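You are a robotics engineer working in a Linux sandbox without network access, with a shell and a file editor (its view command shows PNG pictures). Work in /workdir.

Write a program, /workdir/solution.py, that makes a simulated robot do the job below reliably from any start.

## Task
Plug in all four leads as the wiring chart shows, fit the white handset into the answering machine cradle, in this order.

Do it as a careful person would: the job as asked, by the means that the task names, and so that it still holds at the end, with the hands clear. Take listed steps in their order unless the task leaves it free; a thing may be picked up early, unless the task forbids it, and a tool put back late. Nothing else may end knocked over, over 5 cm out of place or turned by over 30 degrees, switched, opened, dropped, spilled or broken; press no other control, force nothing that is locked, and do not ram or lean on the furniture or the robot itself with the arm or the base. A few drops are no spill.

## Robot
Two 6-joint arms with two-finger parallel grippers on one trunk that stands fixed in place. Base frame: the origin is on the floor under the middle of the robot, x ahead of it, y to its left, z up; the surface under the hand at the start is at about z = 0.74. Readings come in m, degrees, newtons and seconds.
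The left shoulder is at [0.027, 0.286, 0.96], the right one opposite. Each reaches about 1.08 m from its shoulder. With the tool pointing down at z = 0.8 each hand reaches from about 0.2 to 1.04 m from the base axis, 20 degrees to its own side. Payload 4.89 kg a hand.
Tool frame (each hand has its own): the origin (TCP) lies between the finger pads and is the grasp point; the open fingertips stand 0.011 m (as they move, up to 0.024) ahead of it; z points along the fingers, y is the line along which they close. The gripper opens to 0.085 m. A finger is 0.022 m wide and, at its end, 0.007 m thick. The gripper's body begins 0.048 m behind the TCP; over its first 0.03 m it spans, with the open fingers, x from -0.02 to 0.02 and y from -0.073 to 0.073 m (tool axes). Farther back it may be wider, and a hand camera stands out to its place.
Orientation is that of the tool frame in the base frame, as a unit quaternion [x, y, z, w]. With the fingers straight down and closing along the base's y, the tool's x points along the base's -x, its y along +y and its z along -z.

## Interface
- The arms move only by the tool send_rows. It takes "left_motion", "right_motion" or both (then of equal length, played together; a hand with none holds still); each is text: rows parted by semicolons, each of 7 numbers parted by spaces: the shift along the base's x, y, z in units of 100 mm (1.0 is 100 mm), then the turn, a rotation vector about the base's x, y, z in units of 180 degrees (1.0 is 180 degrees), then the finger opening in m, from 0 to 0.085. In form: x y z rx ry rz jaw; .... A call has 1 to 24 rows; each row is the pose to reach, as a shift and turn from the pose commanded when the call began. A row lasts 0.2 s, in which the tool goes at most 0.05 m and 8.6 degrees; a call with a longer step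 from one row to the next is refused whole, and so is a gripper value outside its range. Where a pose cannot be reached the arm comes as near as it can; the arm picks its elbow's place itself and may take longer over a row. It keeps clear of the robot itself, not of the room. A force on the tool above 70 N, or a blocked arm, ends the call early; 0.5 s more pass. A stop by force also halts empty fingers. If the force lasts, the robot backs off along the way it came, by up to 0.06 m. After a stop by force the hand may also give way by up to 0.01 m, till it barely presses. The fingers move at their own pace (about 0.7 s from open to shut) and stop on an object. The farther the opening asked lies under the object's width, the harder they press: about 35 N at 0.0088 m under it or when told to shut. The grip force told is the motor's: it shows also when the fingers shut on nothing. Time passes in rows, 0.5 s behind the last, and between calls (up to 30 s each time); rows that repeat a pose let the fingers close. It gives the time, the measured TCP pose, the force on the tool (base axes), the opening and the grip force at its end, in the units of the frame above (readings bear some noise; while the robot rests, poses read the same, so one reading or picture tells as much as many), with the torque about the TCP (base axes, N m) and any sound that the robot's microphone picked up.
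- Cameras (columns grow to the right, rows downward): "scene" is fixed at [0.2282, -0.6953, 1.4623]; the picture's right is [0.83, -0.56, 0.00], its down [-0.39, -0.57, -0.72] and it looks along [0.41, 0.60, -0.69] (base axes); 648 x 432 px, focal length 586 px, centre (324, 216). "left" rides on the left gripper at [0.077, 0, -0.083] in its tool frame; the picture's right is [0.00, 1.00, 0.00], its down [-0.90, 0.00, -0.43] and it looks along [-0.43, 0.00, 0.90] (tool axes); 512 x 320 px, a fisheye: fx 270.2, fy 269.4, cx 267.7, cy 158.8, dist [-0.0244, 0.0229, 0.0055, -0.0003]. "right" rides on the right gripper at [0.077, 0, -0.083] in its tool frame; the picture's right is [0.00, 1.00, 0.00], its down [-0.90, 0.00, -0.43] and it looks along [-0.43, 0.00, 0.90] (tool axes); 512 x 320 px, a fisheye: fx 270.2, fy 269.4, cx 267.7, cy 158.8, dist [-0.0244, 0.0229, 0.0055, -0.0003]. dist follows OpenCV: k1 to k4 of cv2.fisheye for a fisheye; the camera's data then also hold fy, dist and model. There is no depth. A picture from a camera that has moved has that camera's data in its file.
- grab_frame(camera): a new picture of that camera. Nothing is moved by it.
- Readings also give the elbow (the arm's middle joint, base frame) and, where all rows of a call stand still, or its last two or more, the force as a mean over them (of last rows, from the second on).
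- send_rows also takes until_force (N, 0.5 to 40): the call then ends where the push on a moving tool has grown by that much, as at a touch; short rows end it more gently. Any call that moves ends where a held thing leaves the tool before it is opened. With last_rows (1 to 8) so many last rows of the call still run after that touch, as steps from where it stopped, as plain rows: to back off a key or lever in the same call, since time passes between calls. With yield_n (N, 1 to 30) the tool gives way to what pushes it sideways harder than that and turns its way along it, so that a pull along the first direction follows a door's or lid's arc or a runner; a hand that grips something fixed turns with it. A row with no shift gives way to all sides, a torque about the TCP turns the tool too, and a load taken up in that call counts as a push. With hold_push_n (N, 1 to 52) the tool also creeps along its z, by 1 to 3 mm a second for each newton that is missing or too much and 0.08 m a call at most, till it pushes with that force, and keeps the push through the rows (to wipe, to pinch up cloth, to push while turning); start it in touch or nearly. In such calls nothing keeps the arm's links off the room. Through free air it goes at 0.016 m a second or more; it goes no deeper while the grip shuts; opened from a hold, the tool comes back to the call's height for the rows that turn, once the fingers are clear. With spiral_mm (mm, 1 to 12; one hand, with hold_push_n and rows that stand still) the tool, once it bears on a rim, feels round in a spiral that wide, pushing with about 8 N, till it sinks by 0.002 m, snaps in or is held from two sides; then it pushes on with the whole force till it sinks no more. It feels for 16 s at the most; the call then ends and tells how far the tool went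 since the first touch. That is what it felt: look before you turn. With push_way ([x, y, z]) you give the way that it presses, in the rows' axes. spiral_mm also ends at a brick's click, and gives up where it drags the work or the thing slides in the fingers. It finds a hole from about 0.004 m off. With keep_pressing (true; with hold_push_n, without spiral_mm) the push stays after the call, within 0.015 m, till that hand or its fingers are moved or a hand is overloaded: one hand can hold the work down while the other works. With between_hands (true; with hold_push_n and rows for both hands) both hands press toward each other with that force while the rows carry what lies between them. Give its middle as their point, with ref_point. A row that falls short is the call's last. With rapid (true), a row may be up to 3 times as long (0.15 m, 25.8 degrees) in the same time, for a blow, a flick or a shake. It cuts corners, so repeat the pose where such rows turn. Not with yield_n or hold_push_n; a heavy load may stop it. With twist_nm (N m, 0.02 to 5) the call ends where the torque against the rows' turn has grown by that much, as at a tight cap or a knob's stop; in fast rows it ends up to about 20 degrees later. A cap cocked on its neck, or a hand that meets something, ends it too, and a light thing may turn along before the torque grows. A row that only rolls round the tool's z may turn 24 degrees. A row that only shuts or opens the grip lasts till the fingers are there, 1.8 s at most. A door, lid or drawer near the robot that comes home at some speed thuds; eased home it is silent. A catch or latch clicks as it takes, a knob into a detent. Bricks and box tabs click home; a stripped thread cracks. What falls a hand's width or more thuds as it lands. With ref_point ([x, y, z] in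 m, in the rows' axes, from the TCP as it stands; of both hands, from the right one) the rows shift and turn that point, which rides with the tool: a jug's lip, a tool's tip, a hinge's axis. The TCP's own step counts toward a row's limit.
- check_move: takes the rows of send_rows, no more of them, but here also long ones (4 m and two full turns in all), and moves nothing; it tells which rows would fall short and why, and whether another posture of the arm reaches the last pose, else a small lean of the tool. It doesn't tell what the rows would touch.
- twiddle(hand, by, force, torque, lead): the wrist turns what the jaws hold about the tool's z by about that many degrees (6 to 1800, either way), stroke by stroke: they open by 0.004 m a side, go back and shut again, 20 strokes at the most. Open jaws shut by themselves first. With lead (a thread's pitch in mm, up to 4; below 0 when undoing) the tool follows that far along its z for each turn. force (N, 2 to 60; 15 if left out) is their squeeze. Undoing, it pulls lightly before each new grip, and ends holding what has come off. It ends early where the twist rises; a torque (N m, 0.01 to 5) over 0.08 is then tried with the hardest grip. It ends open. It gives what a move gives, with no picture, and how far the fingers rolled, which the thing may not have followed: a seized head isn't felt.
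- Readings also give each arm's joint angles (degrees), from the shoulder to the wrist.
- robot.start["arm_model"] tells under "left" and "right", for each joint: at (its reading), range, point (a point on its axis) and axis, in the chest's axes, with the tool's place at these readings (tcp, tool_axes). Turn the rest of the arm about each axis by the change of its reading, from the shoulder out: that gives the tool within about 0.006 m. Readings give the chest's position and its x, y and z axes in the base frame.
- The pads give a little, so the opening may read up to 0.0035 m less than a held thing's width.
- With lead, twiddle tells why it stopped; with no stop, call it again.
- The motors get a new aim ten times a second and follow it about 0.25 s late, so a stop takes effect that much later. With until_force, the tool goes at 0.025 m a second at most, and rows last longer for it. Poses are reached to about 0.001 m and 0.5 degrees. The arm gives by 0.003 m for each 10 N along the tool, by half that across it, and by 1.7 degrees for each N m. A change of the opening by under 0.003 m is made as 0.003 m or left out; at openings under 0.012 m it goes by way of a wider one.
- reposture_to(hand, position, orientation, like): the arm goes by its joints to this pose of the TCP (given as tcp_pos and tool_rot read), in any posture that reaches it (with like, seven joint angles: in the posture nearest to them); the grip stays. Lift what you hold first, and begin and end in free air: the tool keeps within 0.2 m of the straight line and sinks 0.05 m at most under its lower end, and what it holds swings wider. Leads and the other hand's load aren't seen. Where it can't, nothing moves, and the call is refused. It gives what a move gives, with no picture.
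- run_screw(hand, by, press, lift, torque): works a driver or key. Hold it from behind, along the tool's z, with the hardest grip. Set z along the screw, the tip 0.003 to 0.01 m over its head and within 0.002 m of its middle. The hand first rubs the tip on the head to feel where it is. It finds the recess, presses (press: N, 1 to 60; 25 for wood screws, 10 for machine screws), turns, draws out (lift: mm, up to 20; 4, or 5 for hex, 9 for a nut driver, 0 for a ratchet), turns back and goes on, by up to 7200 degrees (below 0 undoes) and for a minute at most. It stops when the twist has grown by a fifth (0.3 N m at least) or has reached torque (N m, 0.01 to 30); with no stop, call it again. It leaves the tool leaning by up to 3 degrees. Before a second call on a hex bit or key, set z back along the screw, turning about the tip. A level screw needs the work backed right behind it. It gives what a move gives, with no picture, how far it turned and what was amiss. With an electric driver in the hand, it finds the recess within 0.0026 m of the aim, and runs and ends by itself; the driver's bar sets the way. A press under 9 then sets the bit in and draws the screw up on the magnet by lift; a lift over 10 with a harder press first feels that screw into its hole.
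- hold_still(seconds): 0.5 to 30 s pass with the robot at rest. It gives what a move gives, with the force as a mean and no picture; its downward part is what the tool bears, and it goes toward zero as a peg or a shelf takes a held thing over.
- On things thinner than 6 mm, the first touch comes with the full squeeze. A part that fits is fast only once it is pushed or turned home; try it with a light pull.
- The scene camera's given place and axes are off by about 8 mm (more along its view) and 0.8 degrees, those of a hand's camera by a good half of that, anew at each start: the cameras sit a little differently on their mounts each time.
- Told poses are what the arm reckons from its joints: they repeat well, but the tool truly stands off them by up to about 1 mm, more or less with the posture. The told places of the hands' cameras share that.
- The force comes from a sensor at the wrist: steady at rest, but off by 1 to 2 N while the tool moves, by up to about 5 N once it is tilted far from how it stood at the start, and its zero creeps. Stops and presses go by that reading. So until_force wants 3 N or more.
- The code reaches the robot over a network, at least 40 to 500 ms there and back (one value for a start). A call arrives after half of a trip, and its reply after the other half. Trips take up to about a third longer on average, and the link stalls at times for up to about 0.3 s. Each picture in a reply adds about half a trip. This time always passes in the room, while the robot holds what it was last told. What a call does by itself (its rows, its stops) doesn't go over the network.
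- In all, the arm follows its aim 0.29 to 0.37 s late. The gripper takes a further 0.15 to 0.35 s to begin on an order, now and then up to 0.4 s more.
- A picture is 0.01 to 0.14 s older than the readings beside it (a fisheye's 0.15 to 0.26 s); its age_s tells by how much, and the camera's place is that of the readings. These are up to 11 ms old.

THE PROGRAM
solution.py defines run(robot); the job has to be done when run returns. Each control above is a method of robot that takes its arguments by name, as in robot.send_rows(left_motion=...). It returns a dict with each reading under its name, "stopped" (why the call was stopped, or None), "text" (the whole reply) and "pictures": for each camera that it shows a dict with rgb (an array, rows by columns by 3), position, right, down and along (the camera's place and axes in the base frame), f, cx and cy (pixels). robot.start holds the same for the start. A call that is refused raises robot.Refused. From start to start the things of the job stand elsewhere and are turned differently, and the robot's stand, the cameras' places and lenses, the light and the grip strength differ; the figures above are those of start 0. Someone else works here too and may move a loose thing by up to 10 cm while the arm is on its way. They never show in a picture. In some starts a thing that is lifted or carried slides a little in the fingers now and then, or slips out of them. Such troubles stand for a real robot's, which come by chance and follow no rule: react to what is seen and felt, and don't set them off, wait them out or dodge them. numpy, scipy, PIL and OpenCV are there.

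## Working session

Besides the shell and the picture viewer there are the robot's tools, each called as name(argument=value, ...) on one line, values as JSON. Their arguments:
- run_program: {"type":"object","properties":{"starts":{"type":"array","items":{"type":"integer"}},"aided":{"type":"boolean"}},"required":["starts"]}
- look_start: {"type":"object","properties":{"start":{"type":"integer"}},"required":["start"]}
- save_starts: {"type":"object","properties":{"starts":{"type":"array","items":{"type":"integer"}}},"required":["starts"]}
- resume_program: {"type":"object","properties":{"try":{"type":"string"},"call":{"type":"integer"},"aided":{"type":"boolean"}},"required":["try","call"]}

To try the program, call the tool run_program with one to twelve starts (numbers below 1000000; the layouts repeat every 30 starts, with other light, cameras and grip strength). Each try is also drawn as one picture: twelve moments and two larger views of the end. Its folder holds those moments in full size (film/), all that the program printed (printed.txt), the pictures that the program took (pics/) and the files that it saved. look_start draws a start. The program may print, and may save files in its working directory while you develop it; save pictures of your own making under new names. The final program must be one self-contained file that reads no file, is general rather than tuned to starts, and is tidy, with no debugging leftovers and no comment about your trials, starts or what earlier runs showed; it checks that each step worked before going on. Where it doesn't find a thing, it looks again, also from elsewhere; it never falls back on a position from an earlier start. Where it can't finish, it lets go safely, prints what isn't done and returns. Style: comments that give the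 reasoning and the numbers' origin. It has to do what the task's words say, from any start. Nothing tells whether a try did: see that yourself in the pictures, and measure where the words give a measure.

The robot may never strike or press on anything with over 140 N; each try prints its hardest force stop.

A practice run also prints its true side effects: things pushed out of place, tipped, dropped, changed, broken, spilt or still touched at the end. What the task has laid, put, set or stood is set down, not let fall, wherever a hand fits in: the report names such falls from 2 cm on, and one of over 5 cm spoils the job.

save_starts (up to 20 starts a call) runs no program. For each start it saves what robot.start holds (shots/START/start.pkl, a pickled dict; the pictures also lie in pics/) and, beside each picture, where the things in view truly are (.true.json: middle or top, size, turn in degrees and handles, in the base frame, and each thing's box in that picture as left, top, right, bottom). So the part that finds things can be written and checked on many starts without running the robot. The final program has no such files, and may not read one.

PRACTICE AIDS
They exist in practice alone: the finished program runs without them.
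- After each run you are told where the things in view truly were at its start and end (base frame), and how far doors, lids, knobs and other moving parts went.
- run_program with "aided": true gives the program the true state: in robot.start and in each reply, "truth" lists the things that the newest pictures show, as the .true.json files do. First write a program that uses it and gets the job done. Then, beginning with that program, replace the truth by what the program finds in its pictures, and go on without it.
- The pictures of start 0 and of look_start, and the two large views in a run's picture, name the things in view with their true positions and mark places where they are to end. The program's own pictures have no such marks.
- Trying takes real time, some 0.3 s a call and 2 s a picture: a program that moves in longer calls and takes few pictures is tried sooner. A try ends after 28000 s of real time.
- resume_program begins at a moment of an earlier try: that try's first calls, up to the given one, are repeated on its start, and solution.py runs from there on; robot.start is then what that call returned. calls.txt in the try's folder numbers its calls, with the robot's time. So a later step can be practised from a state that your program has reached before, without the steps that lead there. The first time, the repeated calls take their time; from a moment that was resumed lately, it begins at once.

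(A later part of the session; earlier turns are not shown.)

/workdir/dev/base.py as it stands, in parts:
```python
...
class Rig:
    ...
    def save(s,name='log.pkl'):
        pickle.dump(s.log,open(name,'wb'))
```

View /workdir/dev/cr_032_start4933.png

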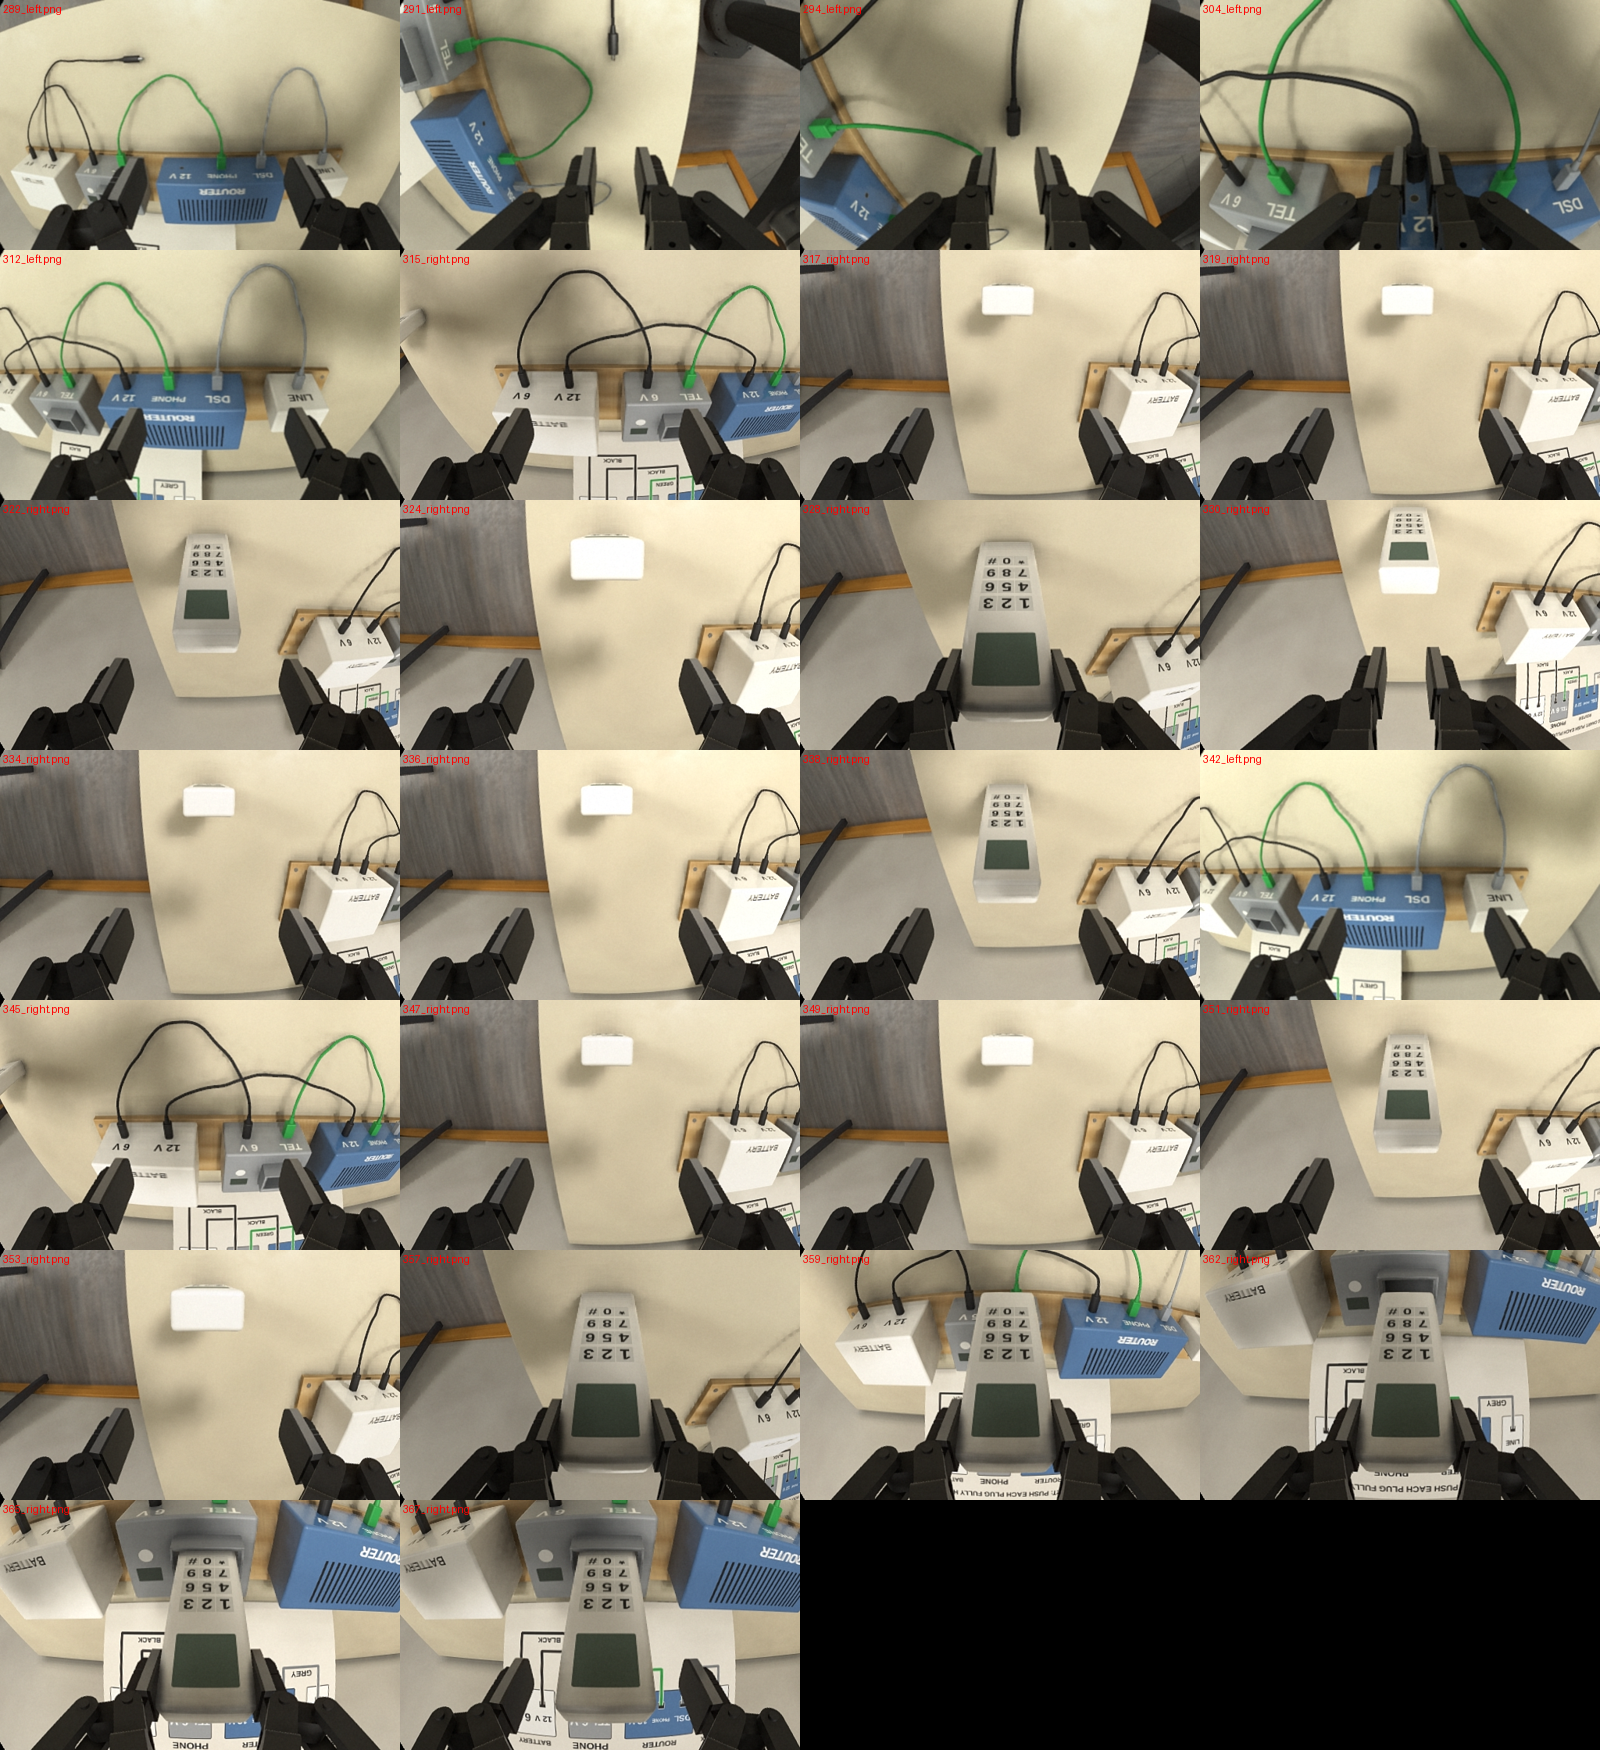

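View /workdir/dev/cr_032_start6137.png

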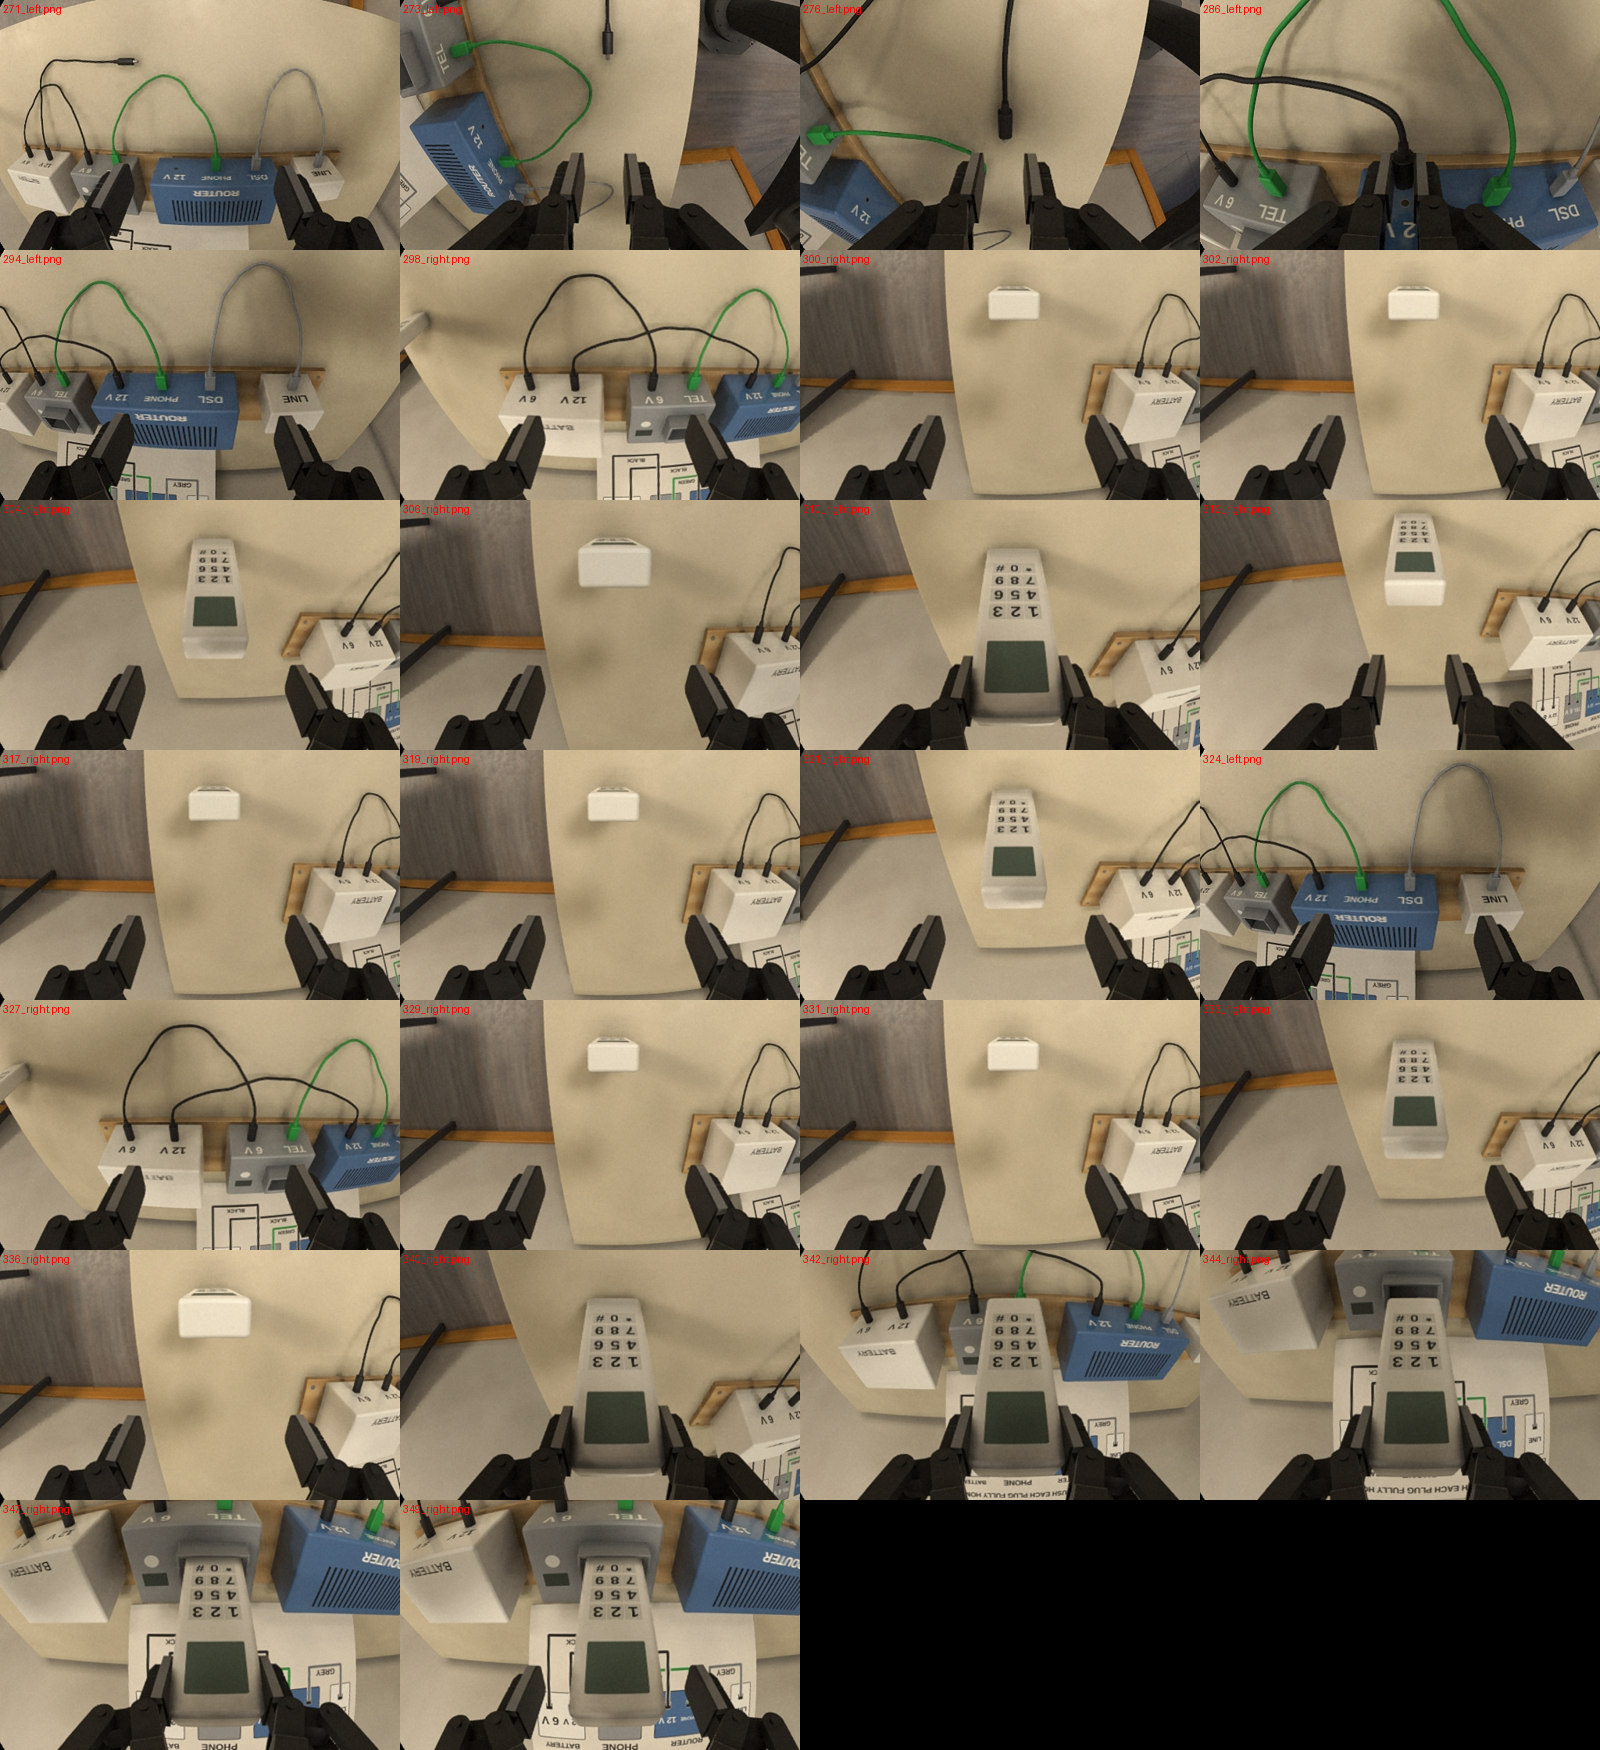

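```bash
cd /workdir; python3 - <<'E'
import glob,re
for d in sorted(glob.glob('runs/03[123]_*')):
    s=''.join('.' if 'send_rows' in l else 'L' if 'grab_frame' in l else '?' for l in open(d+'/calls.txt'))
    # a grasp: look, two moves, look, then at least 5 moves
    g=[(len(m.group(1)),) + ((len(m.group(2)),) if m.group(2) else ()) for m in re.finditer(r'L\.\.L(\.{5,})(?=L(\.{4,})?)',s)]
    print(d[5:],len(s),len(g),' '.join('/'.join(map(str,x)) for x in g), '| tail', s[-45:] if len(s)>283 else '')
E
python3 - <<'E'
import glob,os
from PIL import Image, ImageDraw
os.chdir('/workdir')
W,H=400,250
rows=[]
for name,first in (('032_start4933',57),('031_start1622',58),('031_start1923',117)):
    calls=[l.split() for l in open(f'runs/{name}/calls.txt')]
    looks=[int(c[0]) for c in calls if c[3]=='grab_frame']
    fs=[f for f in sorted(glob.glob(f'runs/{name}/pics/*.png')) if not os.path.basename(f).startswith('000')]
    print(len(looks),len(fs))
    i=looks.index(first)
    rows.append(fs[i:i+4])
sheet=Image.new('RGB',(4*W,len(rows)*H))
for r,fs in enumerate(rows):
    for i,f in enumerate(fs):
        im=Image.open(f).resize((W,H)); ImageDraw.Draw(im).text((3,3),f[5:],fill='red'); sheet.paste(im,(i*W,r*H))
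sheet.save('dev/regrasps.png')
E
```

```text
031_start1020 278 9 8/7 8/7 11 8/6 8/7 8/7 8/8 8/8 8/7 | tail 
031_start1321 279 9 8/7 8/7 11 8/7 8/8 8/7 8/8 8/8 8/7 | tail 
031_start1622 298 10 10 8/7 8/10 11 8/7 8/8 8/7 8/8 8/8 8/6 | tail .L........L......L..L.L.L.L.L...L.L.L..L.L...
031_start1923 292 10 8/6 8/7 11 10 8/6 8/8 8/7 8/8 9/7 8/7 | tail L........L.......L.L..L.L.L.L...L.L.L..L.L...
031_start2224 283 9 8/7 8/7 11 8/7 8/8 8/7 8/8 8/7 8/7 | tail 
031_start2525 278 9 8/7 8/7 11 8/7 8/8 8/7 8/8 8/8 8/6 | tail 
031_start2826 279 9 8/7 8/7 11 8/7 8/7 8/7 8/8 8/8 8/7 | tail 
031_start3127 281 9 8/7 8/6 11 8/7 8/8 8/7 8/7 8/8 8/7 | tail 
031_start3428 279 9 8/7 8/7 12 8/8 8/7 8/7 8/7 8/7 8/8 | tail 
031_start3729 279 9 8/7 8/7 12 8/7 8/7 8/7 8/8 8/8 8/7 | tail 
031_start4030 279 9 8/7 8/7 11 8/7 8/8 8/7 8/8 8/8 8/7 | tail 
031_start4331 278 9 8/6 8/7 11 8/7 8/6 8/6 8/8 8/7 8/7 | tail 
032_start4632 277 9 8/6 8/7 11 8/7 8/8 8/7 8/8 8/7 8/7 | tail 
032_start4933 325 10 10 8/7 8/7 11 8/7 8/8 8/9 8/8 8/8 8/7 | tail L...L.L...L.L.L..L..L.L.L.L.L...L.L.L..L.L...
032_start5234 275 9 8/7 8/7 11 8/7 8/8 8/6 8/8 8/7 8/6 | tail 
032_start5535 280 9 8/7 8/6 11 8/7 8/7 8/7 8/8 8/7 8/7 | tail 
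032_start5836 279 9 8/7 8/7 11 8/7 8/8 8/7 8/8 8/8 8/7 | tail 
032_start6137 310 9 8/7 8/7 11 8/7 8/11 8/7 8/8 8/8 8/7 | tail L...L.L...L.L.L..L..L.L.L.L.L...L.L.L..L.L...
032_start6438 276 9 8/7 8/6 12 8/7 8/7 8/7 8/7 8/7 8/8 | tail 
032_start6739 279 9 8/7 8/7 12 8/7 8/7 8/7 8/7 8/7 8/8 | tail 
032_start7040 281 9 8/7 8/7 11 8/7 8/8 8/7 8/8 8/8 8/7 | tail 
033_start7341 283 9 8/7 8/7 11 8/7 8/8 8/7 8/8 8/8 8/7 | tail 
033_start7642 277 9 8/7 8/7 11 8/6 8/8 8/7 8/8 8/7 8/6 | tail 
033_start7943 278 9 8/7 8/7 11 8/7 8/7 8/7 8/8 8/8 8/7 | tail 
033_start8244 278 9 8/6 8/7 11 8/7 8/8 8/7 8/8 8/7 8/7 | tail 
033_start8545 281 9 8/7 8/7 11 8/7 8/8 8/7 8/8 8/8 8/7 | tail 
033_start8846 281 9 8/7 8/7 11 8/7 8/7 8/7 8/8 9/8 8/7 | tail 
033_start9147 276 9 8/7 8/7 12 8/7 8/7 8/7 8/7 8/7 8/7 | tail 
033_start9448 280 9 8/7 8/7 11 8/7 8/8 8/6 8/8 8/7 8/7 | tail 
033_start9749 289 9 8/7 8/7 12 8/7 8/7 8/7 8/7 8/7 8/8 | tail ........L........L..L.L.L.L.L...L.L.L..L.L...
82 82
71 71
71 71
```

View /workdir/dev/regrasps.png

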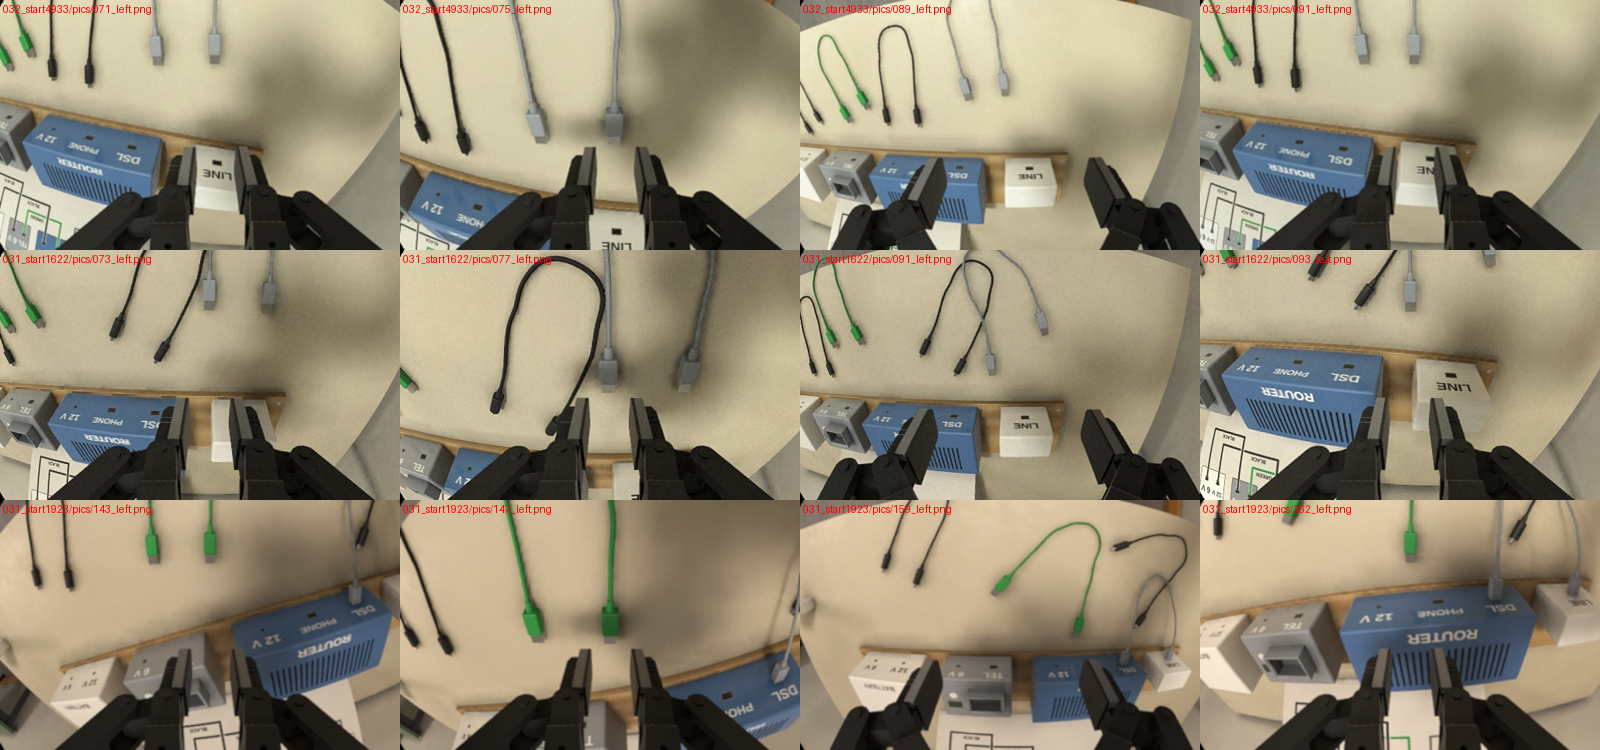

